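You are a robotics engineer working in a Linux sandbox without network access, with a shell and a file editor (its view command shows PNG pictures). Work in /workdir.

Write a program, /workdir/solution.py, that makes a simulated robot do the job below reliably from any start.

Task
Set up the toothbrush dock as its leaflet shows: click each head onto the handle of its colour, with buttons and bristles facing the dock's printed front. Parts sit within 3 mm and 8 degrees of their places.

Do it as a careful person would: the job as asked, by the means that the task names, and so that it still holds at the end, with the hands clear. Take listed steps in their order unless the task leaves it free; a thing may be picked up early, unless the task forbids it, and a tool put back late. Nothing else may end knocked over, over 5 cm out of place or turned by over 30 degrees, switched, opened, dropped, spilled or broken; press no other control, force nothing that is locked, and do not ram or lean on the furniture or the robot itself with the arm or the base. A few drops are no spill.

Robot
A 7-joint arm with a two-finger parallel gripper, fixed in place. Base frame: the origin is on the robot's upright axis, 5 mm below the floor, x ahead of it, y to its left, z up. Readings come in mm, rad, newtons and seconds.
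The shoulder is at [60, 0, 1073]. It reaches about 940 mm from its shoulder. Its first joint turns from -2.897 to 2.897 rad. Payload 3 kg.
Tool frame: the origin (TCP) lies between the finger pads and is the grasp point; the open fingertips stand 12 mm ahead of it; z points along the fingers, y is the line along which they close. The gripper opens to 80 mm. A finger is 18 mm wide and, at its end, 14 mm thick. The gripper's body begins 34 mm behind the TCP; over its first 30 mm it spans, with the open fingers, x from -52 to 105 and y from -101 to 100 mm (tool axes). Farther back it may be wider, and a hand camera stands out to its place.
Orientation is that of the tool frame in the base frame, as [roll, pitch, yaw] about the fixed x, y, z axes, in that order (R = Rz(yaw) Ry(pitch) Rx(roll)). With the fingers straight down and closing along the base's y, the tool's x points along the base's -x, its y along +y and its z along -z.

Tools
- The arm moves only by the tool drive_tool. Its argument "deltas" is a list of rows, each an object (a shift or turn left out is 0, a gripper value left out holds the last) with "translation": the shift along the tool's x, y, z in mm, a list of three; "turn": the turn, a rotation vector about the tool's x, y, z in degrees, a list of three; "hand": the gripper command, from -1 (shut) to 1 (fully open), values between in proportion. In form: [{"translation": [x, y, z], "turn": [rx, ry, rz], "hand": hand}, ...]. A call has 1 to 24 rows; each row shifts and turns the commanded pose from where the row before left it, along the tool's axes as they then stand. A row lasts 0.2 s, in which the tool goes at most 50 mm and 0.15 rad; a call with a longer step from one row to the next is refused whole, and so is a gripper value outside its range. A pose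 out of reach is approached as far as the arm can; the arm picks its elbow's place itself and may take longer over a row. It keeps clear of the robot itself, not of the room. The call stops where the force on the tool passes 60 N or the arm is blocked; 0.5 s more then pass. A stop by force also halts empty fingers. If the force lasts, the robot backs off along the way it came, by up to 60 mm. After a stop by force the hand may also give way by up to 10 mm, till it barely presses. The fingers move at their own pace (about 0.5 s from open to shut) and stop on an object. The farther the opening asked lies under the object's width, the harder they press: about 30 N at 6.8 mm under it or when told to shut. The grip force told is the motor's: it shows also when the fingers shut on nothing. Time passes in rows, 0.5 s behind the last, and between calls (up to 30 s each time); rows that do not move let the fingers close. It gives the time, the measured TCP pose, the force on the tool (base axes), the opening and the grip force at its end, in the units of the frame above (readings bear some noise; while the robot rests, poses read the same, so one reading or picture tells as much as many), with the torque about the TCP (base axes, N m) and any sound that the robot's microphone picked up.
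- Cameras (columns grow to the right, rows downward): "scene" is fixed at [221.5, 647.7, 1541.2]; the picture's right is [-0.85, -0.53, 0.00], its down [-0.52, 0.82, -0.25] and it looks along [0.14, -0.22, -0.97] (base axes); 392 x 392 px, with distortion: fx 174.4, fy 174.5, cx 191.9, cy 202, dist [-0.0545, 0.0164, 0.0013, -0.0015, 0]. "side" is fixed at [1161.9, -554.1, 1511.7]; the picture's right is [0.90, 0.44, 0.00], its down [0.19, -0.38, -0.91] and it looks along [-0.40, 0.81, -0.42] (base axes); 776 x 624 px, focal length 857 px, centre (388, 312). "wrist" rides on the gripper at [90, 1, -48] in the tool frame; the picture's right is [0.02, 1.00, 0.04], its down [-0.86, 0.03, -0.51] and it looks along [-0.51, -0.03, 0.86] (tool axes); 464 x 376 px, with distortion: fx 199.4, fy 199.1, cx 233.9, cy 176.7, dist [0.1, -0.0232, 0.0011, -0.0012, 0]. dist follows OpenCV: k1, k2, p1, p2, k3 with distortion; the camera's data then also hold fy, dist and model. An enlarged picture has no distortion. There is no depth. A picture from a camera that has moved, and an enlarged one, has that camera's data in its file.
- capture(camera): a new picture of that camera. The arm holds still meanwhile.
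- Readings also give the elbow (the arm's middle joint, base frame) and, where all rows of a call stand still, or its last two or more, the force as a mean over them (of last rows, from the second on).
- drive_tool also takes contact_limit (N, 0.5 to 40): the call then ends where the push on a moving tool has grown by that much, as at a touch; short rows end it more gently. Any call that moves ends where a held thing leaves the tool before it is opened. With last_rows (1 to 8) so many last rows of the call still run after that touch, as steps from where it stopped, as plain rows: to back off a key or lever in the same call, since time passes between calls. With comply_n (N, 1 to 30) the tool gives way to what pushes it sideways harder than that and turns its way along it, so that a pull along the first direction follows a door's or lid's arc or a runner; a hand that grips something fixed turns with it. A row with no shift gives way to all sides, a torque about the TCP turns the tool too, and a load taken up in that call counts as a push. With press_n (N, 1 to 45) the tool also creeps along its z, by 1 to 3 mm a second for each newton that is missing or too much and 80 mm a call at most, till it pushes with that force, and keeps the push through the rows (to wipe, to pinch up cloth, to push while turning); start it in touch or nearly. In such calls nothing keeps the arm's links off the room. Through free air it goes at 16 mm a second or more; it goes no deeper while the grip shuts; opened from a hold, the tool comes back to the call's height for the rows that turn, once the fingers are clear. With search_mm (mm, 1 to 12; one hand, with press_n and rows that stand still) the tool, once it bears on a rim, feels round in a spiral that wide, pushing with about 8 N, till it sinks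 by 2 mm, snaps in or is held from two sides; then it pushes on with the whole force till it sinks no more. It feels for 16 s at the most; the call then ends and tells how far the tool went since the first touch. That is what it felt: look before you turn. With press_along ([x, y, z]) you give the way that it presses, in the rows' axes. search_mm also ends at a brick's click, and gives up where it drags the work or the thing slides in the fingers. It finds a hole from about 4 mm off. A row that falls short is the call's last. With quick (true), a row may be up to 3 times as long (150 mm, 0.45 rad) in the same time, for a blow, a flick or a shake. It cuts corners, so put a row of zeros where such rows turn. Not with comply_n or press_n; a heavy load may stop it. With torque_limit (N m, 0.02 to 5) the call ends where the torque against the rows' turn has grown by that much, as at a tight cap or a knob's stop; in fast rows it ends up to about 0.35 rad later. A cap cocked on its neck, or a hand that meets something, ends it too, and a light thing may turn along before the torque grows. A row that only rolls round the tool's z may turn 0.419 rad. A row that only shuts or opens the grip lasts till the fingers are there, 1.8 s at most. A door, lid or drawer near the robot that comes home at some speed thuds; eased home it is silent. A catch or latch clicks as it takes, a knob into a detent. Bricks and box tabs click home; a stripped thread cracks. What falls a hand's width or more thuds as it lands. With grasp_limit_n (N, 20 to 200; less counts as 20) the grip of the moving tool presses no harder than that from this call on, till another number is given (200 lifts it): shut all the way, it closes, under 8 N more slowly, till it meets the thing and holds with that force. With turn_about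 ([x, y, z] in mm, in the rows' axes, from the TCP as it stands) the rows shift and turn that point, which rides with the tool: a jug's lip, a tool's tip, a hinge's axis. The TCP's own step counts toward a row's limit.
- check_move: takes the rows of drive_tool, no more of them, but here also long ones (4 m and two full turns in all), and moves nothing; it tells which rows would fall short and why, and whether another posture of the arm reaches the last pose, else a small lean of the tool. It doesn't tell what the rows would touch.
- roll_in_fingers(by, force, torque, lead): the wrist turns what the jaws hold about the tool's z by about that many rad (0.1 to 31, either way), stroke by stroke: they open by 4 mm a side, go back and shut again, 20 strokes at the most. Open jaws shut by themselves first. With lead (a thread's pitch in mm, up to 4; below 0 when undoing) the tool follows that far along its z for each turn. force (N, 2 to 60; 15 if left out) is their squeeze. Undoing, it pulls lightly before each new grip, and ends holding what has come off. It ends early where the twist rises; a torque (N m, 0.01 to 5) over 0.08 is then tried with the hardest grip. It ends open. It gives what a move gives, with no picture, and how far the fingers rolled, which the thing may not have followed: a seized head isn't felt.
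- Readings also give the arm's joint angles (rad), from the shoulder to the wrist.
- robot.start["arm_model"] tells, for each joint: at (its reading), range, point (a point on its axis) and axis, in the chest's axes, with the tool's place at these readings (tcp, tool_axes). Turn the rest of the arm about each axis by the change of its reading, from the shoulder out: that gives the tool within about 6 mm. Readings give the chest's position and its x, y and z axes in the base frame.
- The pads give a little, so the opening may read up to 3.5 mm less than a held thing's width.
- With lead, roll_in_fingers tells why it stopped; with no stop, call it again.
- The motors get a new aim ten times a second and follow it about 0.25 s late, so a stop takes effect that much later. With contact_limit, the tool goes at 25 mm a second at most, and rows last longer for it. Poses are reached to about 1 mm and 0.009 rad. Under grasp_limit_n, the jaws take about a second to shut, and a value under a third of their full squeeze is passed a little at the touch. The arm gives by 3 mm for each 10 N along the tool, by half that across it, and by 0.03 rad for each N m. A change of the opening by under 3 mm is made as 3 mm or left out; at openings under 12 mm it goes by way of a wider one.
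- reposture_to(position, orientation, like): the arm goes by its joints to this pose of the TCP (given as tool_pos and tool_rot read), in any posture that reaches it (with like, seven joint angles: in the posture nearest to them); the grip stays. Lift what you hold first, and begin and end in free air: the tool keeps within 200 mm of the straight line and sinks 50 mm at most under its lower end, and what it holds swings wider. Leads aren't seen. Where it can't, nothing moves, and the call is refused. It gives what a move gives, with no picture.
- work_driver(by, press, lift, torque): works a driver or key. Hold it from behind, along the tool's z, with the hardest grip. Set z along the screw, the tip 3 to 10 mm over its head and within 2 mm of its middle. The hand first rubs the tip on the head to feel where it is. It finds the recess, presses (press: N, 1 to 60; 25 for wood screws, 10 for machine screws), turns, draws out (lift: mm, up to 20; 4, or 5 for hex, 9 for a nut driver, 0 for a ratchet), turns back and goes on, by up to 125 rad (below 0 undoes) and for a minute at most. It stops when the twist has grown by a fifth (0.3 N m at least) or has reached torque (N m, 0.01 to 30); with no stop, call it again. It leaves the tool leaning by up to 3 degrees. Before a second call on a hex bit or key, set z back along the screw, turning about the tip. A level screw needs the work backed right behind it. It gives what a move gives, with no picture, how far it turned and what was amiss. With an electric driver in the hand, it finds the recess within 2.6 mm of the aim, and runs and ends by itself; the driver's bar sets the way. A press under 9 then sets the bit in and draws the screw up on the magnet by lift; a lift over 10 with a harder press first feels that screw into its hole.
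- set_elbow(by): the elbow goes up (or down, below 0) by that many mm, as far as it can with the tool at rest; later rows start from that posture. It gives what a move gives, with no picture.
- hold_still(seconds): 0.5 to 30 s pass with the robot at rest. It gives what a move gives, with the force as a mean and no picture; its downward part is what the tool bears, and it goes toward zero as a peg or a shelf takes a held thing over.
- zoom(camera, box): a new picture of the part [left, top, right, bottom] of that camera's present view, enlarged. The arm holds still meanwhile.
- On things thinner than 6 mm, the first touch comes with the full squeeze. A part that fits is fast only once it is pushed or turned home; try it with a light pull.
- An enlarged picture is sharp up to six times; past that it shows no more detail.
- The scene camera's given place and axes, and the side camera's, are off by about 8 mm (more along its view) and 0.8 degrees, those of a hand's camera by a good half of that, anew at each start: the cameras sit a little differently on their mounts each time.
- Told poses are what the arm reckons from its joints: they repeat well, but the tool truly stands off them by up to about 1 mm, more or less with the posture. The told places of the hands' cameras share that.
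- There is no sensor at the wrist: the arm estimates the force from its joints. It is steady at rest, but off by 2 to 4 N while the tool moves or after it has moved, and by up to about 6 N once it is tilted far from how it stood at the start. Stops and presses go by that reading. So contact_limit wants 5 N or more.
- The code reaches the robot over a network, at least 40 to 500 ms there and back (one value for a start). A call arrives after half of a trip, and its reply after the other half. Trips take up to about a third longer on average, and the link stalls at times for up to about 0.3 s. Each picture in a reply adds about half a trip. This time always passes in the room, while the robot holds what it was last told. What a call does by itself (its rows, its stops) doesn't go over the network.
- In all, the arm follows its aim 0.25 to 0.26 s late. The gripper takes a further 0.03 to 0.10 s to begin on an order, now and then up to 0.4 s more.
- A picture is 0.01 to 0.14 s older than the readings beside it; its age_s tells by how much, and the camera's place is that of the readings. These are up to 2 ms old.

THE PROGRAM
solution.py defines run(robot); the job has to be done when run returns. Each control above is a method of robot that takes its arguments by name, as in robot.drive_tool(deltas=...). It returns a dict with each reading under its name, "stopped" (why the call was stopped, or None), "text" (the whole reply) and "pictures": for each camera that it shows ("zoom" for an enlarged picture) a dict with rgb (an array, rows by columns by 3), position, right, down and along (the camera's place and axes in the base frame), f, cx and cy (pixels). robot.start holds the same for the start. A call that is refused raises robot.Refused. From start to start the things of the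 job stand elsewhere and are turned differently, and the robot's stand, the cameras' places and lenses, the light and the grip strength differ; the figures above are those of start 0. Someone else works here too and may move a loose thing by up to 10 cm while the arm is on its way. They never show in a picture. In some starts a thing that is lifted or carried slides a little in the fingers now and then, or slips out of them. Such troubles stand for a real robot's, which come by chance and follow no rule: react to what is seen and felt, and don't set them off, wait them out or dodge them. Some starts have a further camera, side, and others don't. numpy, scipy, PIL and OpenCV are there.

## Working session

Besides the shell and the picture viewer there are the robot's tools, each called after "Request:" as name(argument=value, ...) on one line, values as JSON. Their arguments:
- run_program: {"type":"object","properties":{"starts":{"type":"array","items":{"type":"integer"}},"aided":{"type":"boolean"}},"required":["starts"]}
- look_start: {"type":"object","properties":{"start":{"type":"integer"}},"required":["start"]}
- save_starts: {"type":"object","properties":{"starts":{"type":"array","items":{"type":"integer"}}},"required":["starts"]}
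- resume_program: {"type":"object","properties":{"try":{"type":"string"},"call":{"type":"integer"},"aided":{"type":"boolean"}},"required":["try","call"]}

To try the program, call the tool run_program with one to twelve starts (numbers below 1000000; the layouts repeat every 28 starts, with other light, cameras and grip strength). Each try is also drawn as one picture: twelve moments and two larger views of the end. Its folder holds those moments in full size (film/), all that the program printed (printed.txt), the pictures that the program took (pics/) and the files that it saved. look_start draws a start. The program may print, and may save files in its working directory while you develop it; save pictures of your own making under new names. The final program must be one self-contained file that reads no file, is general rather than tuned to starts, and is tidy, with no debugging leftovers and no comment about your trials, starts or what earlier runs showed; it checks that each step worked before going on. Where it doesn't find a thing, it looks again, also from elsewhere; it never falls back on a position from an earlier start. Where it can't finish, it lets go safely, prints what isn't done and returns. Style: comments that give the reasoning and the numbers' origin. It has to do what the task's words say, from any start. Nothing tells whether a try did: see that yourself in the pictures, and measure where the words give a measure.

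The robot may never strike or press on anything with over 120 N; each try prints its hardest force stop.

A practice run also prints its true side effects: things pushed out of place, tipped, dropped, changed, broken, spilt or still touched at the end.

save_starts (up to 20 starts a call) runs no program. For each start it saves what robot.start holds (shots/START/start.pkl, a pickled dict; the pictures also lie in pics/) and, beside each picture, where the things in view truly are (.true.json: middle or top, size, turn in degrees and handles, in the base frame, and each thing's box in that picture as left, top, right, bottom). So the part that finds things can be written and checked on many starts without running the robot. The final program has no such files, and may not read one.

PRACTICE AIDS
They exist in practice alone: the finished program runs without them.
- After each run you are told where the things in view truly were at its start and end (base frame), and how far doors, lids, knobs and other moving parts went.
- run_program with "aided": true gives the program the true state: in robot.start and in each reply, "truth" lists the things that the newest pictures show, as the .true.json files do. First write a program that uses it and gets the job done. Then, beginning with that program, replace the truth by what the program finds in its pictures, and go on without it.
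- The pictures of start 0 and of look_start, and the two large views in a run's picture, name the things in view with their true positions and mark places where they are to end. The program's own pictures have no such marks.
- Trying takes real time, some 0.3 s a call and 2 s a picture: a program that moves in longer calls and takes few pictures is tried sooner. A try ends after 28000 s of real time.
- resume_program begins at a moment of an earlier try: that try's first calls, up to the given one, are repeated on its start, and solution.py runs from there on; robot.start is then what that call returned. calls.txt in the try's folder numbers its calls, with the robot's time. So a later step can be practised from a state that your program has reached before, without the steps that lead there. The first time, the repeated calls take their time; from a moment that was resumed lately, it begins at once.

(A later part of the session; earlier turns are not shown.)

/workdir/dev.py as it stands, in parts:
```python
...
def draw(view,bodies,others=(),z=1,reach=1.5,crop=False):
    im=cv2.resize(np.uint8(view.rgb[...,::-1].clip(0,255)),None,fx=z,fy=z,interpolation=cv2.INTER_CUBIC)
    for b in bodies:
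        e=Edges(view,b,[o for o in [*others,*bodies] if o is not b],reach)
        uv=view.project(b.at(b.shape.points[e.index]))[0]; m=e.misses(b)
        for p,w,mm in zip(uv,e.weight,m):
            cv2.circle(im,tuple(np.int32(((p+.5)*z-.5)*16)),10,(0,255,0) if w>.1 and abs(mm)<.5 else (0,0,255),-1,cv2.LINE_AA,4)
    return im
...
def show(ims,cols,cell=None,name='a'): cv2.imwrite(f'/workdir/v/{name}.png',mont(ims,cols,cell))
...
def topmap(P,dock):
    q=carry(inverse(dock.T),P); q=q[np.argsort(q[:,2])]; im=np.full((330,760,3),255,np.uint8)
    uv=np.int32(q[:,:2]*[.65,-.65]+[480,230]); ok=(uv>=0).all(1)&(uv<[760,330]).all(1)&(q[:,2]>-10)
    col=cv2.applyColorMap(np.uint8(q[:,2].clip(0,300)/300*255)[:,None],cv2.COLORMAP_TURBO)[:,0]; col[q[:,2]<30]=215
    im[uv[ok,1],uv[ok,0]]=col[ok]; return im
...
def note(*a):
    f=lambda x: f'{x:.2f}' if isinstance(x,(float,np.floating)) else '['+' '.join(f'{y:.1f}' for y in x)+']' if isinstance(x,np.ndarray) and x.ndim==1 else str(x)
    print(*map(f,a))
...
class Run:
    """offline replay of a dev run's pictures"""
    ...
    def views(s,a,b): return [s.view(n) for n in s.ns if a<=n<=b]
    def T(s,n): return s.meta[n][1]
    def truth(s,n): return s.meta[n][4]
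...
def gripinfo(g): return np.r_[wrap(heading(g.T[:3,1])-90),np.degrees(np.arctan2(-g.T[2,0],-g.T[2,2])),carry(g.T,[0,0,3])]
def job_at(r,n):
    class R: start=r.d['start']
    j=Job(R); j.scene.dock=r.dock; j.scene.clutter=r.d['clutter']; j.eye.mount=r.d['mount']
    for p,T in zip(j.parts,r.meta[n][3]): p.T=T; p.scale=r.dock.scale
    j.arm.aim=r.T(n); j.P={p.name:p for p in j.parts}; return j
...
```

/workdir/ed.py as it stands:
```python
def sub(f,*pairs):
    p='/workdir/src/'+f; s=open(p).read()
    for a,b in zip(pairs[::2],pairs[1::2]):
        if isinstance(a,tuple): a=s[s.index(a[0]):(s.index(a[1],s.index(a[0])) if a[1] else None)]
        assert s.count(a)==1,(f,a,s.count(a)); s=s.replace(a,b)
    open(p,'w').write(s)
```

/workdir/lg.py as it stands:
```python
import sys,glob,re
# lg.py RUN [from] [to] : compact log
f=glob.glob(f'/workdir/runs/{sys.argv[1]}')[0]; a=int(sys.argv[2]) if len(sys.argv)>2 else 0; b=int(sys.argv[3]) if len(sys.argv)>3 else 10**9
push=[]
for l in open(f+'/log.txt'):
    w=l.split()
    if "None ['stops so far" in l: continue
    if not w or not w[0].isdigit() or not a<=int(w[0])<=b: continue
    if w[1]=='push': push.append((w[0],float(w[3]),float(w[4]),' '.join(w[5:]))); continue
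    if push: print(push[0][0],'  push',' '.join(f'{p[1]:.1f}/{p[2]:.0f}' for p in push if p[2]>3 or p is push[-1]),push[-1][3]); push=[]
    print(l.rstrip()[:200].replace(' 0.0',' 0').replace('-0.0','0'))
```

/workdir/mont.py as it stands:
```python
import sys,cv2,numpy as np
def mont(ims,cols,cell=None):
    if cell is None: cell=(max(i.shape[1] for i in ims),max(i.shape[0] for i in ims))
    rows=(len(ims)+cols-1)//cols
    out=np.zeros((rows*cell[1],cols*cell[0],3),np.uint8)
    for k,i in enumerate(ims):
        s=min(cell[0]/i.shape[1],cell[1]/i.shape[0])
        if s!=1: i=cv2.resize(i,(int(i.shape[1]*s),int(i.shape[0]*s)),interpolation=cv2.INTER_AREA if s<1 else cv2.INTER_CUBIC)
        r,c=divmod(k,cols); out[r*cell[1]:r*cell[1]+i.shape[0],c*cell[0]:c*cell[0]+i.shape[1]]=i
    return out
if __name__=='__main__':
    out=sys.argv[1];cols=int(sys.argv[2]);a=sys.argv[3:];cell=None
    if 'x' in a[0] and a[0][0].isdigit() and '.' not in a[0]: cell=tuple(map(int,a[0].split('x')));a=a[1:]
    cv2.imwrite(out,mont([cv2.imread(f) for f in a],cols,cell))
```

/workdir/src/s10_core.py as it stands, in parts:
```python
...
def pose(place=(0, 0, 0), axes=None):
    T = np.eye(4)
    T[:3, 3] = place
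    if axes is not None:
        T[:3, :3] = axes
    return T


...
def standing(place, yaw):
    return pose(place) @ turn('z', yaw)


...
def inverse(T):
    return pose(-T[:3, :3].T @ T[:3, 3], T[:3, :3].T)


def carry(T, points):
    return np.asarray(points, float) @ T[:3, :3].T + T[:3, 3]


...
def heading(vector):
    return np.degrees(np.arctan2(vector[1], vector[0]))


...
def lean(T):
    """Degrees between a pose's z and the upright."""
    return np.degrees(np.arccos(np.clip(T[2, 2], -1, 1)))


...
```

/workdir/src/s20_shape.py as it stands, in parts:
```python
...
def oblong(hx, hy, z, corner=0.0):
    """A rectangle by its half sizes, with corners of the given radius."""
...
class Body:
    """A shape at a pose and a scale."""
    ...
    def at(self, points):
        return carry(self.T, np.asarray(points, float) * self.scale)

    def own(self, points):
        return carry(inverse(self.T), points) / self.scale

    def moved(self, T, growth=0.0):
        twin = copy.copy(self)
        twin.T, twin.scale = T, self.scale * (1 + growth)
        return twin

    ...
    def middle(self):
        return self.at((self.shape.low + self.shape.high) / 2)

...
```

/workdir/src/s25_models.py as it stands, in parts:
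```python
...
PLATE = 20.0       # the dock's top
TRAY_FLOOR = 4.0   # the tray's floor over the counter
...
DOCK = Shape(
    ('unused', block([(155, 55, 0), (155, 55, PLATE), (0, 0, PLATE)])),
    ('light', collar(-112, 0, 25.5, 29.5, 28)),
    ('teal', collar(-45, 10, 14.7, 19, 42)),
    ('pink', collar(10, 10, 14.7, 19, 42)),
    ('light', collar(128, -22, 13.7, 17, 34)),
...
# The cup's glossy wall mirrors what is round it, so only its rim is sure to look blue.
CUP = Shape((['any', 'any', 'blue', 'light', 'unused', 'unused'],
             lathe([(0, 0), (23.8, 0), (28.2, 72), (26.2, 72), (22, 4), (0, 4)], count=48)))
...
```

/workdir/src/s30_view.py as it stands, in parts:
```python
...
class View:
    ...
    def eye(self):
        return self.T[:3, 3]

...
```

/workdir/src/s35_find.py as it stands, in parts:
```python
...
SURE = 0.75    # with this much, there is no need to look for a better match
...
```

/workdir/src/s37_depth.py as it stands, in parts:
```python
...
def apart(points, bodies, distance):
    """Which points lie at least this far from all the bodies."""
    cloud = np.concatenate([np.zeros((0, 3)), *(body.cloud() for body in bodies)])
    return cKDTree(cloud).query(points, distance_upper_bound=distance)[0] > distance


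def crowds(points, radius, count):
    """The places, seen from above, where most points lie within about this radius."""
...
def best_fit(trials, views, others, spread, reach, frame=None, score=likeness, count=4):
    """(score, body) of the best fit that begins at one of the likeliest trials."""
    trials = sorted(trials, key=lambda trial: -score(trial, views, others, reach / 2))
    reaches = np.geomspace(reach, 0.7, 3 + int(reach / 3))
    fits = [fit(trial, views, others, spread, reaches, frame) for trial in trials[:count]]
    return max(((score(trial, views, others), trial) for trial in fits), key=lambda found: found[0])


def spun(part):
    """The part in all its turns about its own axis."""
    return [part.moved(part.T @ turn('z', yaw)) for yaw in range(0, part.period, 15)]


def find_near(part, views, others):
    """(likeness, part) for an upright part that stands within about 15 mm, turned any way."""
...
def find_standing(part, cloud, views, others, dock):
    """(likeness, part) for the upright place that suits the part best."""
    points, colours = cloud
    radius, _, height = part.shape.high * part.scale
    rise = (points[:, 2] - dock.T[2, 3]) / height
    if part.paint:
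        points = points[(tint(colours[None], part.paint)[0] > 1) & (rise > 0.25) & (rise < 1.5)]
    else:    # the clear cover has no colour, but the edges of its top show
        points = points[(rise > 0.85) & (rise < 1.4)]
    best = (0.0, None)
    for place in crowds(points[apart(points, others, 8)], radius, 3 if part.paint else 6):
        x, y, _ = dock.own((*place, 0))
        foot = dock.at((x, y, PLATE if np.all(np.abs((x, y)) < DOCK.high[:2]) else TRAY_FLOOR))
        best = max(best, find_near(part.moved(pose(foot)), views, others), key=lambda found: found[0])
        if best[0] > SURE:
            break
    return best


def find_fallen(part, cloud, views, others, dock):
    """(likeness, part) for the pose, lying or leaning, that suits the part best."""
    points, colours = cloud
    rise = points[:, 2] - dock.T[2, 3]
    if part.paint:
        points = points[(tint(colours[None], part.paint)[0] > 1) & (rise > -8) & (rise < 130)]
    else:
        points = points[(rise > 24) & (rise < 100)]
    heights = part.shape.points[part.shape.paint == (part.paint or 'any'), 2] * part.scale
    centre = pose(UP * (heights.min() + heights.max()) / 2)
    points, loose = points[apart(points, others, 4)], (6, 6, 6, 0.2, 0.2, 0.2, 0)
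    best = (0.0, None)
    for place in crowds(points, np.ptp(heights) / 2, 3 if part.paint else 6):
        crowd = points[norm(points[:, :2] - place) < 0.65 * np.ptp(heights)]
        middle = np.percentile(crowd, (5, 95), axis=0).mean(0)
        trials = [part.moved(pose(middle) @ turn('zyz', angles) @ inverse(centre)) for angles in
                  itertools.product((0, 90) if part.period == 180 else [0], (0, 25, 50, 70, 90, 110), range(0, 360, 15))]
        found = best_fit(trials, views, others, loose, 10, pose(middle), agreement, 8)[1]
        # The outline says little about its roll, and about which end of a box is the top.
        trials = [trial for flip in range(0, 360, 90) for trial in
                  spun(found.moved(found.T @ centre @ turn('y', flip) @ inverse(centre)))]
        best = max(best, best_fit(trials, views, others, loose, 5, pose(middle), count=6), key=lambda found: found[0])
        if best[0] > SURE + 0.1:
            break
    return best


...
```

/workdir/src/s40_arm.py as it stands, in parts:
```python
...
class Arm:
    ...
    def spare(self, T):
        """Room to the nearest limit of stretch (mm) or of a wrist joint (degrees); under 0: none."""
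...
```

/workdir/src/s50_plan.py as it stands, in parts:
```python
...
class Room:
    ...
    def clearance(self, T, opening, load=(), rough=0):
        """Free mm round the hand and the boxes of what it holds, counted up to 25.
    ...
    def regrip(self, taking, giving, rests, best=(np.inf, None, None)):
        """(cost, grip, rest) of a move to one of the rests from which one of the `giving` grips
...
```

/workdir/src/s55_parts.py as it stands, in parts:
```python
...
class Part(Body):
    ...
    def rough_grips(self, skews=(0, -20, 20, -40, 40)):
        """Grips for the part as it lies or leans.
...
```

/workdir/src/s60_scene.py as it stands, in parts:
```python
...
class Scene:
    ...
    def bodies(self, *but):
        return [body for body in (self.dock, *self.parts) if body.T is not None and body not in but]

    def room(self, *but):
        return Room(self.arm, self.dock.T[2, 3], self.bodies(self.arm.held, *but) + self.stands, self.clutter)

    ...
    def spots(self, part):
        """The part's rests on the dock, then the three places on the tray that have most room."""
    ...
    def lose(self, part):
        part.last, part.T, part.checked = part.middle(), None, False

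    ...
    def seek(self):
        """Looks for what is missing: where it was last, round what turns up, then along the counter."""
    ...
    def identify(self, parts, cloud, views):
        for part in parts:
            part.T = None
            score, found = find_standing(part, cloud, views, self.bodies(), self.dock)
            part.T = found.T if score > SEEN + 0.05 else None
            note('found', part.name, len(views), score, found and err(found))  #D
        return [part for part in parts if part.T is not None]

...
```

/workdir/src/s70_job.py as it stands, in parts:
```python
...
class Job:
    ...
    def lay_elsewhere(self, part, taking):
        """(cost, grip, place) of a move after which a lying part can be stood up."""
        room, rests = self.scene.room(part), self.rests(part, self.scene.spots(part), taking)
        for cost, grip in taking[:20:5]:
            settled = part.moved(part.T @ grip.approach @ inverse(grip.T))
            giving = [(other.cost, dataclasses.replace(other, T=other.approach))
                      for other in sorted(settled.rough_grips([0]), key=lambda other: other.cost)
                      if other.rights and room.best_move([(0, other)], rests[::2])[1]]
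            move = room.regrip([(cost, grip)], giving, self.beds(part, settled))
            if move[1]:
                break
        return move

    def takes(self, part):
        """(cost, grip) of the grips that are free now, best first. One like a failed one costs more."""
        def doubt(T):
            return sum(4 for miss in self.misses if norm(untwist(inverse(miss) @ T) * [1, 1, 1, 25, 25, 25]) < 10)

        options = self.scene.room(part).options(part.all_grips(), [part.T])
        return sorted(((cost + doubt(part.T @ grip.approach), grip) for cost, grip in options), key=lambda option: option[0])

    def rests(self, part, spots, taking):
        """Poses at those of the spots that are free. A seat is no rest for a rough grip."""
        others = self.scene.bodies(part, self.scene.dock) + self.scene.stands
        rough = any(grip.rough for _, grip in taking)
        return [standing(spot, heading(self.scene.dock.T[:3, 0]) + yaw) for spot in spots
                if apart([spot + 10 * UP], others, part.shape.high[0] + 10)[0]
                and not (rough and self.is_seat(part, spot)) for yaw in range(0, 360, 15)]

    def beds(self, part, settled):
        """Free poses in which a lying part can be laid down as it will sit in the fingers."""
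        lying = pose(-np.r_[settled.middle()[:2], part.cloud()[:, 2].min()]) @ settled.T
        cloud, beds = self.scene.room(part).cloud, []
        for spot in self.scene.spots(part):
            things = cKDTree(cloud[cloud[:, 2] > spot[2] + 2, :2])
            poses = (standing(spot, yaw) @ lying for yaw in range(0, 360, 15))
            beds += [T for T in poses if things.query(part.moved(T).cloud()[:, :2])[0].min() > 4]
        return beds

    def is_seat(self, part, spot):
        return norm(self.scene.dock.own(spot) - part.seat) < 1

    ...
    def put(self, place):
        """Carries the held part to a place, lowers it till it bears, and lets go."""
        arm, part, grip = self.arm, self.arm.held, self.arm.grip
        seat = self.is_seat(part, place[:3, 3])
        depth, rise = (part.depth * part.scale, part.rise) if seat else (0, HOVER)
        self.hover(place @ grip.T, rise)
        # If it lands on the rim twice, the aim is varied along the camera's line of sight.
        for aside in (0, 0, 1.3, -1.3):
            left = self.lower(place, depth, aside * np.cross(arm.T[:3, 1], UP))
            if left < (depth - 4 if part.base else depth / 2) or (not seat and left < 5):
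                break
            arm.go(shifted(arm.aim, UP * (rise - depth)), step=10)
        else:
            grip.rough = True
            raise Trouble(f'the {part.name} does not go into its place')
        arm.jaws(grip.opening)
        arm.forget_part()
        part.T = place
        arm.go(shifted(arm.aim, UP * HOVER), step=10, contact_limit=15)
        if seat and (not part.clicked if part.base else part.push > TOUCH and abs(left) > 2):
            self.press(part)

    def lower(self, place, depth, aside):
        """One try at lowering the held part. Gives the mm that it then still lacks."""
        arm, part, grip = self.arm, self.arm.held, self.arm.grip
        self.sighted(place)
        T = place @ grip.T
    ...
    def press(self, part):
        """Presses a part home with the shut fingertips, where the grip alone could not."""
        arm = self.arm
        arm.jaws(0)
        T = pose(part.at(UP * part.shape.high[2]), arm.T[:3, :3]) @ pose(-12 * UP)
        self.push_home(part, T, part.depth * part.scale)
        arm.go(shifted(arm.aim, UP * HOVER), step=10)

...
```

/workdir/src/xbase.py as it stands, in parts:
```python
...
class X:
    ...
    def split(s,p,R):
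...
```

Request:
run_program(starts=[29,30,32,33], aided=true)

```text
start 29: the program ran to its end; ended at 1274 s after 675 calls; force stops 0; side effects: none; picture: runs/016_start29/film.png
truly, at the start (base frame, mm): toothbrush dock middle [475.0, 424.0, 837.0], turned -13.0 degrees; teal toothbrush handle middle [198.0, 689.0, 889.0], turned 141.0 degrees; pink toothbrush handle middle [142.0, 716.0, 889.0], turned -113.0 degrees; yellow brush head middle [79.0, 610.0, 851.0], turned -169.0 degrees; yellow brush head middle [208.0, 545.0, 851.0], turned -100.0 degrees; clear brush cover middle [250.0, 640.0, 859.0], turned -163.0 degrees; floss box middle [250.0, 535.0, 840.0], turned -69.0 degrees; toothpaste tube middle [297.0, 532.0, 873.0], turned -161.0 degrees; rinse cup middle [322.0, 607.0, 854.0], turned 73.0 degrees; teal brush head middle [157.0, 564.0, 851.0], turned -74.0 degrees; pink brush head middle [150.0, 614.0, 851.0], turned 33.0 degrees; toothbrush tray middle [215.0, 625.0, 824.0], turned -26.0 degrees; tumbler middle [430.0, 710.0, 861.0], turned -31.0 degrees; printer power key middle [579.0, 626.0, 858.0], slid to -0.0 (shut 0.0, open 2.0); next name key middle [607.0, 606.0, 858.0], slid to -0.0 (shut 0.0, open 2.0); print key middle [634.0, 586.0, 858.0], slid to -0.0 (shut 0.0, open 2.0)
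truly, at the end (base frame, mm): toothbrush dock middle [475.0, 424.0, 837.0], turned -13.0 degrees; teal toothbrush handle middle [433.0, 443.0, 905.0], turned -12.0 degrees; pink toothbrush handle middle [487.0, 430.0, 905.0], turned -12.0 degrees; yellow brush head middle [565.0, 426.0, 875.0], turned -13.0 degrees; yellow brush head middle [542.0, 432.0, 875.0], turned -11.0 degrees; clear brush cover middle [553.0, 430.0, 874.0], turned 167.0 degrees; floss box middle [527.0, 378.0, 856.0], turned 167.0 degrees; toothpaste tube middle [594.0, 373.0, 889.0], turned -13.0 degrees; rinse cup middle [366.0, 449.0, 870.0], turned 25.0 degrees; teal brush head middle [304.0, 587.0, 824.0], turned 155.0 degrees; pink brush head middle [149.0, 612.0, 851.0], turned 33.0 degrees; print key middle [634.0, 586.0, 858.0], slid to -0.0 (shut 0.0, open 2.0); next name key middle [607.0, 606.0, 858.0], slid to -0.0 (shut 0.0, open 2.0); printer power key middle [579.0, 626.0, 858.0], slid to -0.0 (shut 0.0, open 2.0); label printer middle [654.0, 641.0, 836.0], turned -36.0 degrees
truly, parts that move: printer power key slides from 0 (shut) to 2 (open) mm: -0 at the start, -0 to -0 on the way, -0 at the end; next name key slides from 0 (shut) to 2 (open) mm: -0 at the start, -0 to -0 on the way, -0 at the end; print key slides from 0 (shut) to 2 (open) mm: -0 at the start, -0 to -0 on the way, -0 at the end; left drawer slides from 0 (shut) to 340 (open) mm: 50.5 at the start, 50.5 to 50.5 on the way, 50.5 at the end; scale tare button slides from 0 (shut) to 2 (open) mm: -0 at the start, -0 to -0 on the way, -0 at the end; tape cover turns from 0 (shut) to 115 (open) degrees: -0 at the start, -0 to -0 on the way, -0 at the end; thermometer key slides from 0 (shut) to 1 (open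) mm: -0 at the start, -0 to -0 on the way, -0 at the end
Not done: the teal head has not been seen in its place.
Not done: the pink head has not been seen in its place.

start 30: the program ran to its end; ended at 987 s after 357 calls; force stops 0; side effects: none; picture: runs/016_start30/film.png
truly, at the start (base frame, mm): toothbrush dock middle [641.0, 296.0, 848.0], turned -38.0 degrees; teal toothbrush handle middle [457.0, 607.0, 900.0], turned -103.0 degrees; pink toothbrush handle middle [422.0, 657.0, 900.0], turned -121.0 degrees; yellow brush head middle [362.0, 590.0, 862.0], turned 148.0 degrees; yellow brush head middle [345.0, 547.0, 862.0], turned -5.0 degrees; clear brush cover middle [482.0, 531.0, 870.0], turned 21.0 degrees; floss box middle [455.0, 465.0, 851.0], turned 174.0 degrees; toothpaste tube middle [464.0, 426.0, 884.0], turned -33.0 degrees; rinse cup middle [525.0, 484.0, 865.0], turned -16.0 degrees; teal brush head middle [401.0, 536.0, 862.0], turned -75.0 degrees; pink brush head middle [417.0, 507.0, 862.0], turned -129.0 degrees; toothbrush tray middle [440.0, 544.0, 836.0], turned -56.0 degrees; scale tare button middle [549.0, 633.0, 845.0], slid to -0.0 (shut 0.0, open 2.0)
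truly, at the end (base frame, mm): toothbrush dock middle [641.0, 296.0, 848.0], turned -38.0 degrees; teal toothbrush handle middle [457.0, 607.0, 900.0], turned -103.0 degrees; pink toothbrush handle middle [422.0, 657.0, 900.0], turned -121.0 degrees; yellow brush head middle [722.0, 261.0, 886.0], turned -40.0 degrees; yellow brush head middle [679.0, 256.0, 852.0], turned 53.0 degrees; clear brush cover middle [482.0, 531.0, 870.0], turned 21.0 degrees; floss box middle [455.0, 465.0, 851.0], turned 174.0 degrees; toothpaste tube middle [464.0, 426.0, 884.0], turned -33.0 degrees; rinse cup middle [525.0, 484.0, 865.0], turned -16.0 degrees; teal brush head middle [401.0, 536.0, 862.0], turned -75.0 degrees; pink brush head middle [417.0, 507.0, 862.0], turned -129.0 degrees; print key middle [836.0, 464.0, 870.0], slid to -0.0 (shut 0.0, open 2.0); next name key middle [847.0, 496.0, 870.0], slid to -0.0 (shut 0.0, open 2.0); tumbler middle [651.0, 567.0, 869.0], turned -13.0 degrees
truly, parts that move: scale tare button slides from 0 (shut) to 2 (open) mm: -0 at the start, -0 to -0 on the way, -0 at the end; left drawer slides from 0 (shut) to 340 (open) mm: 57.7 at the start, 57.7 to 57.7 on the way, 57.7 at the end; print key slides from 0 (shut) to 2 (open) mm: -0 at the start, -0 to -0 on the way, -0 at the end; next name key slides from 0 (shut) to 2 (open) mm: -0 at the start, -0 to -0 on the way, -0 at the end; printer power key slides from 0 (shut) to 2 (open) mm: -0 at the start, -0 to -0 on the way, -0 at the end; soap dispenser pump slides from 0 (shut) to 13 (open) mm: -0 at the start, -0 to -0 on the way, -0 at the end; tape cover turns from 0 (shut) to 115 (open) degrees: -0 at the start, -0 to -0 on the way, -0 at the end; thermometer key slides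 from 0 (shut) to 2 (open) mm: -0 at the start, -0 to -0 on the way, -0 at the end
Not done: the left yellow head has not been seen in its place.
Not done: the cover has not been seen in its place.
Not done: the toothpaste tube has not been seen in its place.
Not done: the floss box has not been seen in its place.
Not done: the cup has not been seen in its place.
Not done: the teal handle has not been seen in its place.
Not done: the pink handle has not been seen in its place.
Not done: the teal head has not been seen in its place.
Not done: the pink head has not been seen in its place.

start 32: the program ran to its end; ended at 918 s after 536 calls; force stops 0; side effects: none; picture: runs/016_start32/film.png
truly, at the start (base frame, mm): toothbrush dock middle [682.0, 355.0, 851.0], turned -48.0 degrees; teal toothbrush handle middle [390.0, 670.0, 906.0], turned -55.0 degrees; pink toothbrush handle middle [343.0, 715.0, 906.0], turned -109.0 degrees; yellow brush head middle [344.0, 545.0, 866.0], turned -107.0 degrees; yellow brush head middle [303.0, 594.0, 866.0], turned 8.0 degrees; clear brush cover middle [428.0, 604.0, 874.0], turned 5.0 degrees; floss box middle [392.0, 500.0, 854.0], turned -113.0 degrees; toothpaste tube middle [438.0, 481.0, 889.0], turned -2.0 degrees; rinse cup middle [493.0, 544.0, 869.0], turned 47.0 degrees; teal brush head middle [270.0, 635.0, 866.0], turned 153.0 degrees; pink brush head middle [319.0, 567.0, 866.0], turned -80.0 degrees
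truly, at the end (base frame, mm): toothbrush dock middle [683.0, 354.0, 851.0], turned -47.0 degrees; teal toothbrush handle middle [390.0, 670.0, 906.0], turned -55.0 degrees; pink toothbrush handle middle [343.0, 715.0, 906.0], turned -109.0 degrees; yellow brush head middle [746.0, 321.0, 891.0], turned -46.0 degrees; yellow brush head middle [763.0, 302.0, 891.0], turned -49.0 degrees; clear brush cover middle [756.0, 312.0, 891.0], turned 133.0 degrees; floss box middle [701.0, 283.0, 871.0], turned -47.0 degrees; toothpaste tube middle [756.0, 240.0, 906.0], turned 133.0 degrees; rinse cup middle [494.0, 473.0, 859.0], turned 57.0 degrees; teal brush head middle [270.0, 635.0, 866.0], turned 153.0 degrees; pink brush head middle [319.0, 567.0, 866.0], turned -80.0 degrees; print key middle [796.0, 455.0, 871.0], slid to -0.0 (shut 0.0, open 2.0); next name key middle [782.0, 487.0, 871.0], slid to -0.0 (shut 0.0, open 2.0); printer power key middle [769.0, 518.0, 871.0], slid to -0.0 (shut 0.0, open 2.0)
truly, parts that move: print key slides from 0 (shut) to 2 (open) mm: -0 at the start, -0 to -0 on the way, -0 at the end; next name key slides from 0 (shut) to 2 (open) mm: -0 at the start, -0 to -0 on the way, -0 at the end; printer power key slides from 0 (shut) to 2 (open) mm: -0 at the start, -0 to -0 on the way, -0 at the end; left drawer slides from 0 (shut) to 340 (open) mm: 0 at the start, 0 to 0 on the way, 0 at the end; tape cover turns from 0 (shut) to 115 (open) degrees: -0 at the start, -0 to -0 on the way, -0 at the end; scale tare button slides from 0 (shut) to 2 (open) mm: -0 at the start, -0 to -0 on the way, -0 at the end; thermometer key slides from 0 (shut) to 2 (open) mm: -0 at the start, -0 to -0 on the way, -0 at the end
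    slices_having_nans = np.isnan(arr[-1, ...])
                                  ~~~^^^^^^^^^
IndexError: index -1 is out of bounds for axis 0 with size 0

start 33: the program ran to its end; ended at 1009 s after 591 calls; force stops 0; side effects: none; picture: runs/016_start33/film.png
truly, at the start (base frame, mm): toothbrush dock middle [664.0, 219.0, 841.0], turned -56.0 degrees; teal toothbrush handle middle [471.0, 558.0, 897.0], turned -99.0 degrees; pink toothbrush handle middle [426.0, 605.0, 897.0], turned -112.0 degrees; yellow brush head middle [326.0, 535.0, 856.0], turned 161.0 degrees; yellow brush head middle [356.0, 499.0, 856.0], turned -3.0 degrees; clear brush cover middle [493.0, 498.0, 864.0], turned -170.0 degrees; floss box middle [474.0, 398.0, 844.0], turned -77.0 degrees; toothpaste tube middle [510.0, 367.0, 880.0], turned -174.0 degrees; rinse cup middle [578.0, 432.0, 859.0], turned -125.0 degrees; teal brush head middle [405.0, 456.0, 856.0], turned -61.0 degrees; pink brush head middle [445.0, 429.0, 856.0], turned -136.0 degrees
truly, at the end (base frame, mm): toothbrush dock middle [664.0, 219.0, 841.0], turned -56.0 degrees; teal toothbrush handle middle [471.0, 557.0, 897.0], turned -98.0 degrees; pink toothbrush handle middle [425.0, 604.0, 897.0], turned -111.0 degrees; yellow brush head middle [736.0, 155.0, 881.0], turned -57.0 degrees; yellow brush head middle [721.0, 177.0, 881.0], turned -58.0 degrees; clear brush cover middle [730.0, 167.0, 881.0], turned 124.0 degrees; floss box middle [672.0, 145.0, 861.0], turned 124.0 degrees; toothpaste tube middle [720.0, 94.0, 897.0], turned -56.0 degrees; rinse cup middle [544.0, 466.0, 849.0], turned -138.0 degrees; teal brush head middle [406.0, 455.0, 856.0], turned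 -61.0 degrees; pink brush head middle [446.0, 428.0, 856.0], turned -135.0 degrees; toothbrush tray middle [465.0, 487.0, 827.0], turned -46.0 degrees; tumbler middle [709.0, 500.0, 865.0], turned -37.0 degrees; printer power key middle [843.0, 323.0, 861.0], slid to -0.0 (shut 0.0, open 2.0); next name key middle [845.0, 289.0, 861.0], slid to -0.0 (shut 0.0, open 2.0)
truly, parts that move: print key slides from 0 (shut) to 2 (open) mm: -0 at the start, -0 to -0 on the way, -0 at the end; next name key slides from 0 (shut) to 2 (open) mm: -0 at the start, -0 to -0 on the way, -0 at the end; printer power key slides from 0 (shut) to 2 (open) mm: -0 at the start, -0 to -0 on the way, -0 at the end; left drawer slides from 0 (shut) to 340 (open) mm: 0 at the start, 0 to 0 on the way, 0 at the end; scale tare button slides from 0 (shut) to 2 (open) mm: -0 at the start, -0 to -0 on the way, -0 at the end; thermometer key slides from 0 (shut) to 1 (open) mm: -0 at the start, -0 to -0 on the way, -0 at the end; tape cover turns from 0 (shut) to 115 (open) degrees: -0 at the start, -0 to -0 on the way, -0 at the end
    slices_having_nans = np.isnan(arr[-1, ...])
                                  ~~~^^^^^^^^^
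IndexError: index -1 is out of bounds for axis 0 with size 0
```

```bash
cd /workdir && cat > fl.sh <<'E'
for d in runs/$1*; do echo $d; grep -E "DROP|RESULT (FAIL|ok.*True|gone|letgo)|TROUBLE|fallen!|MOVED| room |solution.py" $d/log.txt | grep -v "TROUBLE the held" | sed -E 's/ tcp.*//; s/MOVED ([a-z ]+) [0-9.]+ \[[^]]*\]/MOVED \1/; s/\.0+([] ])/\1/g' | cut -c1-${2:-110} | head -${3:-60}; done
E
bash fl.sh 016
```

```text
runs/016_start29
71 DROP right yellow head 23 39 [-119 50.8 133.7]
77 MOVED yellow brush head [422 573 820] 70 90
100 fallen! right yellow head 5 1.25 err -1 -0 -1.6 yaw 2 tilt 90/90
178 RESULT ok right yellow head True 120
192 DROP left yellow head 31 32 [-17.4 -34.4 64.4]
200 MOVED yellow brush head [451 393 867] -14 0
263 RESULT ok left yellow head True 85
349 DROP floss box 1 50 [-244.3 56.7 66.9]
417 RESULT ok floss box True 81
463 DROP teal handle 9 32 [-292.8 170.3 146.3]
470 MOVED teal toothbrush handle [229 655 889] 121 0
546 RESULT ok teal handle True 96
601 DROP teal head 16 29 [-210.9 41.7 187.9]
607 MOVED teal brush head [304 587 824] 155 90
612 MOVED toothbrush tray [215 623 824] -26 0
641 fallen! teal head 5 1.41 err -0.3 0.3 -1 yaw -0 tilt 90/90
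641 TROUBLE there is no free way to move the teal head
647 TROUBLE there is no free way to move the teal head
652 TROUBLE there is no free way to move the teal head
657 TROUBLE there is no free way to move the teal head
658 RESULT FAIL teal head True there is no free way to move the teal head
658 TROUBLE there is no free way to move the teal head
664 TROUBLE there is no free way to move the teal head
669 TROUBLE there is no free way to move the teal head
674 TROUBLE there is no free way to move the teal head
675 RESULT FAIL pink head False there is no free way to move the teal head
runs/016_start30
66 fallen! cover 5 0.54 err -42.5 102.8 13.3 yaw -30 tilt 92/0
87 fallen! cover 5 0.50 err 3.1 83.8 21.4 yaw 57 tilt 48/0
107 fallen! cover 5 0.49 err -68.6 68 9.6 yaw -74 tilt 53/0
207 DROP left yellow head 25 33 [3.4 23.8 115.2]
213 MOVED yellow brush head [679 256 852] 53 90
237 fallen! left yellow head 5 1.34 err 1.1 -0.4 -0.9 yaw -2 tilt 90/90
237 TROUBLE there is no free way to move the left yellow head
244 TROUBLE there is no free way to move the left yellow head
249 TROUBLE there is no free way to move the left yellow head
254 TROUBLE there is no free way to move the left yellow head
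255 RESULT FAIL left yellow head True there is no free way to move the left yellow head
255 TROUBLE there is no free way to move the left yellow head
261 TROUBLE there is no free way to move the left yellow head
266 TROUBLE there is no free way to move the left yellow head
271 TROUBLE there is no free way to move the left yellow head
272 RESULT FAIL cover True there is no free way to move the left yellow head
272 TROUBLE there is no free way to move the left yellow head
278 TROUBLE there is no free way to move the left yellow head
283 TROUBLE there is no free way to move the left yellow head
288 TROUBLE there is no free way to move the left yellow head
289 RESULT FAIL toothpaste tube False there is no free way to move the left yellow head
289 TROUBLE there is no free way to move the left yellow head
295 TROUBLE there is no free way to move the left yellow head
300 TROUBLE there is no free way to move the left yellow head
305 TROUBLE there is no free way to move the left yellow head
306 RESULT FAIL floss box True there is no free way to move the left yellow head
306 TROUBLE there is no free way to move the left yellow head
312 TROUBLE there is no free way to move the left yellow head
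317 TROUBLE there is no free way to move the left yellow head
322 TROUBLE there is no free way to move the left yellow head
323 RESULT FAIL cup False there is no free way to move the left yellow head
323 TROUBLE there is no free way to move the left yellow head
329 TROUBLE there is no free way to move the left yellow head
334 TROUBLE there is no free way to move the left yellow head
339 TROUBLE there is no free way to move the left yellow head
340 RESULT FAIL teal handle True there is no free way to move the left yellow head
340 TROUBLE there is no free way to move the left yellow head
346 TROUBLE there is no free way to move the left yellow head
351 TROUBLE there is no free way to move the left yellow head
356 TROUBLE there is no free way to move the left yellow head
357 RESULT FAIL pink handle True there is no free way to move the left yellow head
runs/016_start32
134 DROP left yellow head 20 28 [-128.2 -6.5 140.3]
140 MOVED yellow brush head [548 420 853] -39 97
163 fallen! left yellow head 5 1.20 err 0.3 -0.2 -0.2 yaw -1 tilt 97/97
193 MOVED yellow brush head [643 340 855] -108 87
222 MOVED yellow brush head [657 320 855] -104 95
224 TROUBLE the left yellow head is no longer where it was
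251 fallen! left yellow head 5 1.42 err 0.1 -0.2 0.3 yaw 0 tilt 94/95
286 MOVED yellow brush head [646 346 855] 132 97
349 RESULT ok left yellow head True 228
516 DROP cup 24 33 [-142.6 -2.1 63]
523 MOVED rinse cup [494 473 859] 57 75
  File "solution.py", line 1827, in run
  File "solution.py", line 1782, in run
  File "solution.py", line 1862, in do
  File "solution.py", line 1466, in do
  File "solution.py", line 1484, in take_stock
  File "solution.py", line 1852, in seek
  File "solution.py", line 1372, in look_round
  File "solution.py", line 1386, in identify_fallen
  File "solution.py", line 640, in find_fallen
runs/016_start33
69 DROP right yellow head 4 43 [-430.9 -99.2 113.3]
76 MOVED yellow brush head [332 518 830] 161 87
102 fallen! right yellow head 5 1.46 err -0.9 0.9 0.3 yaw 1 tilt 87/87
102 room left yellow head 46 [-180 -10 0 -3 61.9] [-256 -5.9 3.7]
157 MOVED yellow brush head [622 211 845] -134 90
218 RESULT ok right yellow head True 161
230 DROP left yellow head 0 26 [-253.5 -7 45.3]
237 MOVED yellow brush head [491 413 854] -43 34
261 fallen! left yellow head 5 1.39 err 0.1 1.2 -0.4 yaw 1 tilt 34/34
261 room toothpaste tube 45 [-180 10 0 0 94.4] [-393.7 -38.7 3.7]
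286 room cover 13 [90 20 0 0 77.6] [-17.5 -35 20]
320 room floss box 4 [-90 -20 0 0 38.8] [-62 -34 20]
324 MOVED clear brush cover [625 208 881] -145 0
335 MOVED yellow brush head [587 260 909] 59 3
338 MOVED yellow brush head [585 261 873] 60 1
353 TROUBLE the left yellow head is no longer where it was
418 RESULT ok left yellow head True 200
424 TROUBLE a move ended early (stopped in row 5: the force on the tool changed by as much as was asked; the c
572 DROP cup 5 15 [-197.5 38.5 100.6]
578 MOVED rinse cup [544 466 849] -138 86
  File "solution.py", line 1827, in run
  File "solution.py", line 1782, in run
  File "solution.py", line 1862, in do
  File "solution.py", line 1466, in do
  File "solution.py", line 1484, in take_stock
  File "solution.py", line 1852, in seek
  File "solution.py", line 1372, in look_round
  File "solution.py", line 1386, in identify_fallen
  File "solution.py", line 640, in find_fallen
```

```bash
cd /workdir && python3 - <<'E'
from ed import sub
sub('s25_models.py',"['any', 'any', 'blue', 'light'","['blue', 'any', 'blue', 'light'")
E
python3 lg.py 016_start32 163 226 | cut -c1-140; echo; python3 lg.py 016_start33 286 353 | cut -c1-140;  python3 lg.py 016_start33 418 432 | cut -c1-140; grep "found cover" runs/016_start30/log.txt
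```

```text
163 fallen! left yellow head 5 1.20 err 0.3 -0.2 -0.2 yaw -1 tilt 97/97
163 plan left yellow head 1 33.05 [90.0 -96.9 0 0 61.7] [11.6 -19.7 37.9] 96.90
168  see [0.1 -0.1 0.3 -0.3 0.2 -0.3] 0.89 err 0.1 -0.6 0 yaw -0 tilt 97/97
171  see [-0.1 -0.1 -0.3 0.2 -0.2 -0.6] 0.85 err 0.3 -0.3 -0.4 yaw -0 tilt 97/97
174  shut 14.10 13.59 61.80
177  held [-0.6 0.2 0 0.1 0.3 2.5] 0.42 err 0.3 -0.8 -0.3 yaw 5 tilt 97/96 14.10 62.50
178  base [0.2 -0.1 -0.2 0 0 0] 0.87
180  held [-0.3 0 0 -0.1 0.1 0] 0.44 err -0.3 -1.0 0.3 yaw 5 tilt 97/96 14.10 61.60
181  base [0.4 0.1 -0.1 0 0 0] 0.86
186   push -0.2/4 -0.2/11 [0.5 0.3]
190 plan left yellow head 1 17.66 [90.0 -79.9 0 3.1 61.3] [-17.5 -35.0 20.0] 00
193 MOVED yellow brush head 13.00 [643.0 345.0 867.0] [643.0 340.0 855.0] -108.00 87 tcp [617.2 353.4 910.2]
194  see [1.4 -0.3 -0.1 0.1 2.7 0.1] 0.56 err -0.9 0.8 5.7 yaw 1 tilt 97/87
197  see [0.3 -0.3 -0.1 -0.3 -0.2 0.4] 0.48 err -0.9 0.6 5.6 yaw 1 tilt 97/87
200  shut 11.80 13.59 62.20
204  held [-3.2 -29.6 -0.5 -24.5 2.5 -0.5] 0.81 err 8.4 -5.0 -3.3 yaw -1 tilt 25/10 11.80 61.70
205  base [0.1 -0.4 -0.1 0 0 0] 0.91
207  held [-0.4 -26.5 1.4 -21.5 0.4 0.8] 0.82 err 6.3 -2.4 -4.5 yaw 1 tilt 4/15 11.80 61.90
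208  base [0.1 -0.2 -0.4 0 0 0] 0.94
213   push -3.0/6 -3.0/12 [0.2 0.1]
218 plan left yellow head 1 3.09 [0.0 0 0 -3.0 61.7] [64.0 24.0 28.0] 01
222 MOVED yellow brush head 24.41 [637.0 347.0 896.0] [657.0 320.0 855.0] -104.00 95 tcp [645.6 342.7 957.5]
223  see [-0.2 -1.1 0 0 0 0.3] 0.11 err -11.9 22.7 27.5 yaw 177 tilt 0/95
224 TROUBLE the left yellow head is no longer where it was

286 plan left yellow head 1 inf None None None
286 room cover 13 [90.0 20.0 0 0 77.6] [-17.5 -35.0 20.0]
291  see [0.1 -0.8 0.8 0 0 0.8] 0.93 err 0.3 1.0 0.4 yaw -0 tilt 0/0
294  see [0.1 0 0.2 0 0 -0.2] 0.85 err 0.3 1.0 0.6 yaw -1 tilt 0/0
297  shut 60.20 58.52 21.00
300  held [0.5 0.1 -0.2 0 0 0.2] 0.85 err 0.4 0.3 0 yaw -1 tilt 0/0 60.50 22.00
301  base [-0.2 -0.4 0 0 0 0.1] 0.84
302 !! stopped in row 4: the force on the tool changed by as much as was asked; the commanded pose now lies on the row's line, as far along 
304  held [4.1 13.4 1.0 8.8 -2.3 -0.5] 0.68 err -1.1 5.6 -9.9 yaw -1 tilt 9/3 60.50 22.20
305  base [-0.2 -0.3 0 0 0 0.1] 0.86
307  held [4.4 12.9 1.0 8.4 -2.6 -0.6] 0.71 err -0.9 4.1 -10.5 yaw -1 tilt 0/6 60.50 22.10
308  base [-0.1 0.1 -0.2 0 0 0.1] 0.86
313   push -8.0/9 -8.1/14 [0.4 -1.2]
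320 plan left yellow head 1 inf None None None
320 room floss box 4 [-90.0 -20.0 0 0 38.8] [-62.0 -34.0 20.0]
324 MOVED clear brush cover 17.38 [623.0 211.0 898.0] [625.0 208.0 881.0] -145.00 0 tcp [474.8 399.6 907.7]
324  review pink handle 00 14.54
325  see [-1.5 -0.7 -0.1 0 0 0.6] 0.91 err -0.4 0.4 0.2 yaw -0 tilt 0/0
328  see [-0.2 0 -0.4 0 0 0] 0.91 err -0.3 0.3 -0.3 yaw -0 tilt 0/0
331  shut 39.80 39.85 32.30
335 MOVED yellow brush head 15.03 [491.0 413.0 854.0] [587.0 260.0 909.0] 59.00 3 tcp [596.6 255.7 925.9]
335  held [-0.5 -0.2 0 0 0 -0.2] 0.84 err 0.1 1.9 -0.7 yaw -0 tilt 0/0 39.80 32.50
336  base [-0.5 0.3 -0.3 0 0 0.1] 0.92
338 MOVED yellow brush head 15.26 [587.0 260.0 909.0] [585.0 261.0 873.0] 60.00 1 tcp [597.0 255.2 886.9]
338  held [0 -0.1 0.2 0 0 0] 0.71 err -0.7 1.0 -0.5 yaw 1 tilt 0/0 39.80 31.70
339  base [-0.7 0.6 -0.5 0 0 0] 0.89
344   push -0.4/7 -0.4/12 [0.8 0.6]
348 plan left yellow head 1 10.25 [90.0 -34.1 0 0 61.9] [-112.0 0 20.0] 00
352  see [0 0 0 0 -0.1 -0.1] 02 err -93.9 153.3 -19.3 yaw -102 tilt 34/0
353 TROUBLE the left yellow head is no longer where it was
418 inspect left yellow head 2 1.35 0.94 0.49 err -0.4 1.3 0.7 yaw 3 tilt 1/0
418 RESULT ok left yellow head True 200
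418 plan cover 1 3.55 [0.0 0 0 0 77.6] [76.0 24.0 20.0] 01
422  see [-2.9 -2.9 -0.1 0 0 0.1] 0.59 err -2.5 2.4 -0.2 yaw -1 tilt 0/0
423 !! stopped in row 5: the force on the tool changed by as much as was asked; the commanded pose now lies on the row's line, as far along 
424 TROUBLE a move ended early (stopped in row 5: the force on the tool changed by as much as was asked; the commanded pose now lies on the 
429 dock anew 0.79 [663.8 219.6 817.2]
48 found cover 3 0.81 err 0.3 -0.1 -1.0 yaw 2 tilt 0/0
56 found cover 5 0.48 err -3.3 -1.7 -1.0 yaw 5 tilt 0/0
78 found cover 3 0.56 err 156.5 46.0 0.0 yaw 25 tilt 0/0
99 found cover 3 0.55 err -48.7 128.5 -0.7 yaw -5 tilt 0/0
119 found cover 3 0.90 err 1.0 0.5 -1.0 yaw 2 tilt 0/0
129 found cover 5 0.75 err 1.2 1.0 -1.3 yaw 3 tilt 0/0
```

```bash
cd /workdir && python3 - <<'E'
from ed import sub
sub('s37_depth.py',
("    best = (0.0, None)\n    for place in crowds(points[apart(points, others, 8)]","def find_fallen"),
'''    best = (0.0, None) if part.T is None else best_fit(spun(part), views, others, (3, 3, 2, 0, 0, 0.2, 0), 4)
    for place in crowds(points[apart(points, others, 8)], radius, 3 if part.paint else 6):
        if best[0] > SURE:
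            break
        x, y, _ = dock.own((*place, 0))
        foot = dock.at((x, y, PLATE if np.all(np.abs((x, y)) < DOCK.high[:2]) else TRAY_FLOOR))
        best = max(best, find_near(part.moved(pose(foot)), views, others), key=lambda found: found[0])
    return best


''')
sub('s60_scene.py',"""            part.T = None
            score, found = find_standing(part, cloud, views, self.bodies(), self.dock)""",
"""            score, found = find_standing(part, cloud, views, self.bodies(part), self.dock)""")
sub('s70_job.py',("    def rests(self","    def is_seat"),
'''    def rests(self, part, spots, taking, attitude=np.eye(4)):
        """The free poses of a part at these spots. Its seat is no rest for a rough grip."""
        cloud, rough = self.scene.room(part).cloud, any(grip.rough for _, grip in taking)
        rests = []
        for spot in spots:
            poses = [standing(spot, heading(self.scene.dock.T[:3, 0]) + yaw) @ attitude for yaw in range(0, 360, 15)]
            if not self.is_seat(part, spot):
                things = cKDTree(cloud[cloud[:, 2] > spot[2] + 2, :2])
                rests += [T for T in poses if things.query(part.moved(T).cloud()[:, :2])[0].min() > 3.5]
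            elif not rough:
                rests += poses
        return rests

''',
"""            move = room.regrip([(cost, grip)], giving, self.beds(part, settled))
""","""            lying = pose(-np.r_[settled.middle()[:2], part.cloud()[:, 2].min()]) @ settled.T
            move = room.regrip([(cost, grip)], giving, self.rests(part, spots, taking, lying))
""",
"""        room, rests = self.scene.room(part), self.rests(part, self.scene.spots(part), taking)
""","""        room, spots = self.scene.room(part), self.scene.spots(part)
        rests = self.rests(part, spots, taking)
""",
"""            self.press(part)

""","""            self.press(part)
        if lean(place) > 45:    # it may roll when it is let go
            self.scene.lose(part)
            self.scene.seek()

""")
E
cat >> dev.py <<'E'
def full_job(r,n):
    n0=[int(l.split()[0]) for l in open(r.dir+'/log.txt') if ' plan ' in l][0]; f=job_at(r,[k for k in r.ns if k>n0][0]); j=job_at(r,[k for k in r.ns if k>n][0])
    j.scene.homes=[p.T[:3,3] for p in f.parts]; j.scene.stands=[Body(p.stand,p.T,p.scale) for p in f.parts if p.stand]; return j
E
cat > /tmp/q2.py <<'E'
exec(open('/workdir/dev.py').read())
ims=[]
for rn,n,name in (('016_start29',641,'teal head'),('016_start30',237,'left yellow head')):
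    r=Run(rn); j=full_job(r,n); s=j.scene; p=j.P[name]; room=s.room(p); G=p.rough_grips(); T=j.takes(p)
    note(rn,r.dock.own(p.middle()),r.dock.own(p.cloud())[:,2].min(),len(G),len(T),sum(g.rights for _,g in T))
    for g in sorted(G,key=lambda g:-room.clearance(p.T@g.approach,g.opening))[:4]: note(gripinfo(g),g.opening,g.rights,room.clearance(p.T@g.approach,g.opening),j.arm.spare(p.T@g.approach))
    ims+=[draw(v,[p]) for v in r.views(n-5,n)[-2:]]
show(ims,2)
E
python3 /tmp/q2.py; for a in "29 100 135" "33 157 180" "32 284 310"; do set -- $a; python3 lg.py 016_start$1 $2 $3 | grep -E "plan|see|held" | cut -c1-110; done
```

```text
016_start29 [-203.4 121.3 10.2] 3.43 166 0 0
[-171.0 90.1 4.4 0.7 43.8] 27.22 False 0.68 24.35
[0.0 -90.1 4.4 -2.9 58.8] 21.19 True -0.61 21.09
[-171.0 90.1 4.4 0.7 43.8] 47.50 False -1.66 24.43
[9.0 -90.1 4.4 0.7 43.8] 47.50 False -1.66 24.43
016_start30 [56.3 -7.7 26.7] 20.00 166 0 0
[7.0 -90.4 4.4 0.5 8.8] 27.98 False -0.16 28.65
[-173.0 90.4 4.4 0.5 8.8] 27.98 False -0.16 28.52
[-173.0 105.4 6.4 0.8 8.8] 28.28 False -0.74 9.73
[7.0 -105.4 6.4 0.8 8.8] 28.28 False -0.74 28.39
100 plan right yellow head 1 18.74 [0.0 -72.7 6.5 -2.9 58.8] [-62.0 -34.0 20.0] 00
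105  see [0.2 0.5 -0.4 0.1 -0.1 0.2] 0.90 err -1.5 -0.2 -0.2 yaw 1 tilt 90/90
108  see [-0.1 -0.1 -0.3 0.2 -0.2 -0.2] 0.73 err -1.8 0 -0.4 yaw -0 tilt 90/90
115  held [-2.3 0.6 0.2 0.2 2.4 -0.1] 0.81 err -0.1 0.3 4.3 yaw 0 tilt 3/2 11.40 37.00
118  held [-2.4 0.4 0.2 0.3 2.5 -0.1] 0.82 err -0.4 0.2 4.1 yaw 0 tilt 0/1 11.40 36.70
127  held [-3.4 0 0.5 0 3.0 0] 0.72 err -1.1 0.4 -1.3 yaw 0 tilt 1/1 11.40 36.90
130  held [-3.2 -0.1 0.4 -0.1 2.7 0] 0.81 err -0.1 0.1 -1.4 yaw 0 tilt 0/1 11.40 36.50
158  see [-1.9 -4.1 0.5 -2.0 0.4 0] 0.65 err -1.1 1.3 2.1 yaw 175 tilt 88/90
161  see [-0.3 -0.1 -0.3 -0.7 -0.7 0] 0.61 err -0.8 1.2 1.4 yaw 177 tilt 88/90
168  held [0.1 -4.3 0 -3.9 -0.2 0] 0.59 err -0.4 0.4 0.8 yaw 2 tilt 4/3 12.20 54.10
171  held [0.2 -4.5 0 -4.1 -0.3 0] 0.59 err 0.2 -0.4 1.0 yaw 2 tilt 0/2 12.20 54.10
180 plan right yellow head 1 2.32 [0.0 0 0 -3.0 61.9] [88.0 24.0 28.0] 01
287  see [0.7 -1.2 -2.1 -0.9 -0.9 0.2] 0.90 err -1.6 -1.2 1.4 yaw 0 tilt 96/97
290  see [-0.1 0.7 -1.8 -1.0 -0.2 0.7] 0.87 err -0.1 0 0.2 yaw 0 tilt 97/97
297  held [0.5 0.1 0 0.1 -0.4 0] 0.90 err -0.4 0.3 -0.1 yaw 0 tilt 1/1 11.40 62.00
300  held [0.5 0.3 0.1 0.2 -0.6 0] 0.90 err -0.2 -0.1 -0.1 yaw 0 tilt 0/1 11.40 62.50
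310 plan left yellow head 1 3.79 [-180.0 -20.0 0 -3.0 61.7] [64.0 24.0 28.0] 01
```

View /workdir/v/a.png

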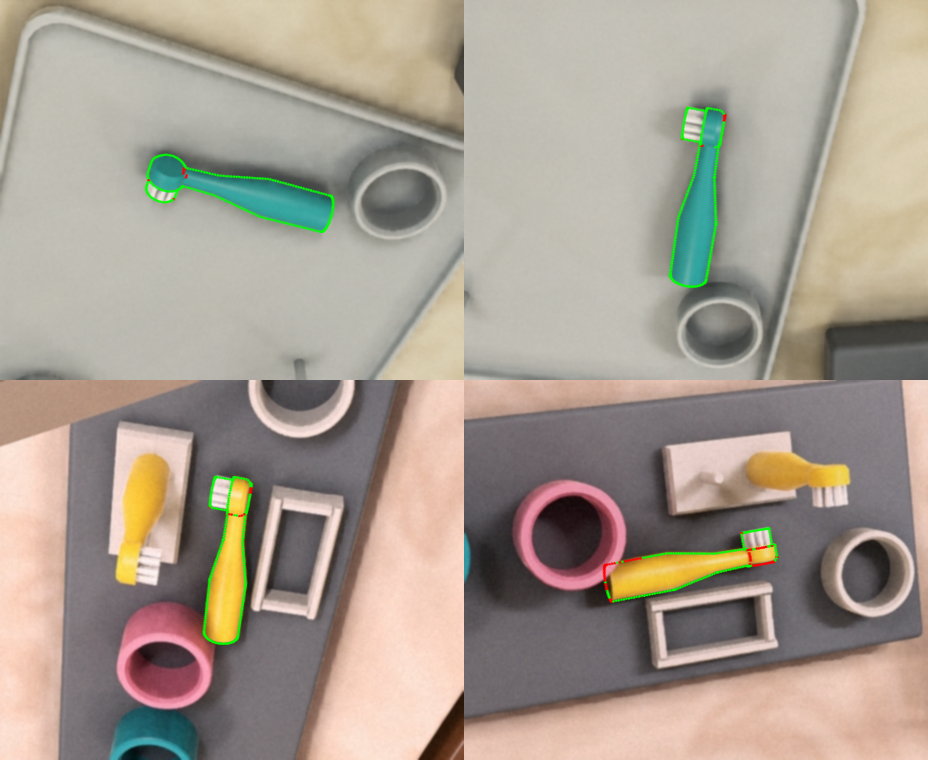

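```bash
cd /workdir && cat > /tmp/q3.py <<'E'
exec(open('/workdir/dev.py').read())
ims=[]
for rn in ('016_start29','016_start33','015_start9','015_start13'):
    r=Run(rn); im=topmap(r.d['clutter'],r.dock); L={}
    for n in r.ns:
        for t in r.truth(n) or []:
            if 'centre' in t and 'size' in t: L[t['name']]=t
    for t in L.values():
        if t['foot_top_z'][1]-r.dock.T[2,3]>28 or 'tray' in t['name']:
            c=carry(inverse(r.dock.T)@standing(t['centre'],t['yaw']),oblong(t['size'][0]/2,t['size'][1]/2,0)); cv2.polylines(im,[np.int32(c[:,:2]*[.65,-.65]+[480,230])],True,(0,0,0),1)
    ims.append(im)
show(ims,2)
E
python3 /tmp/q3.py
```

```text
(no output)
```

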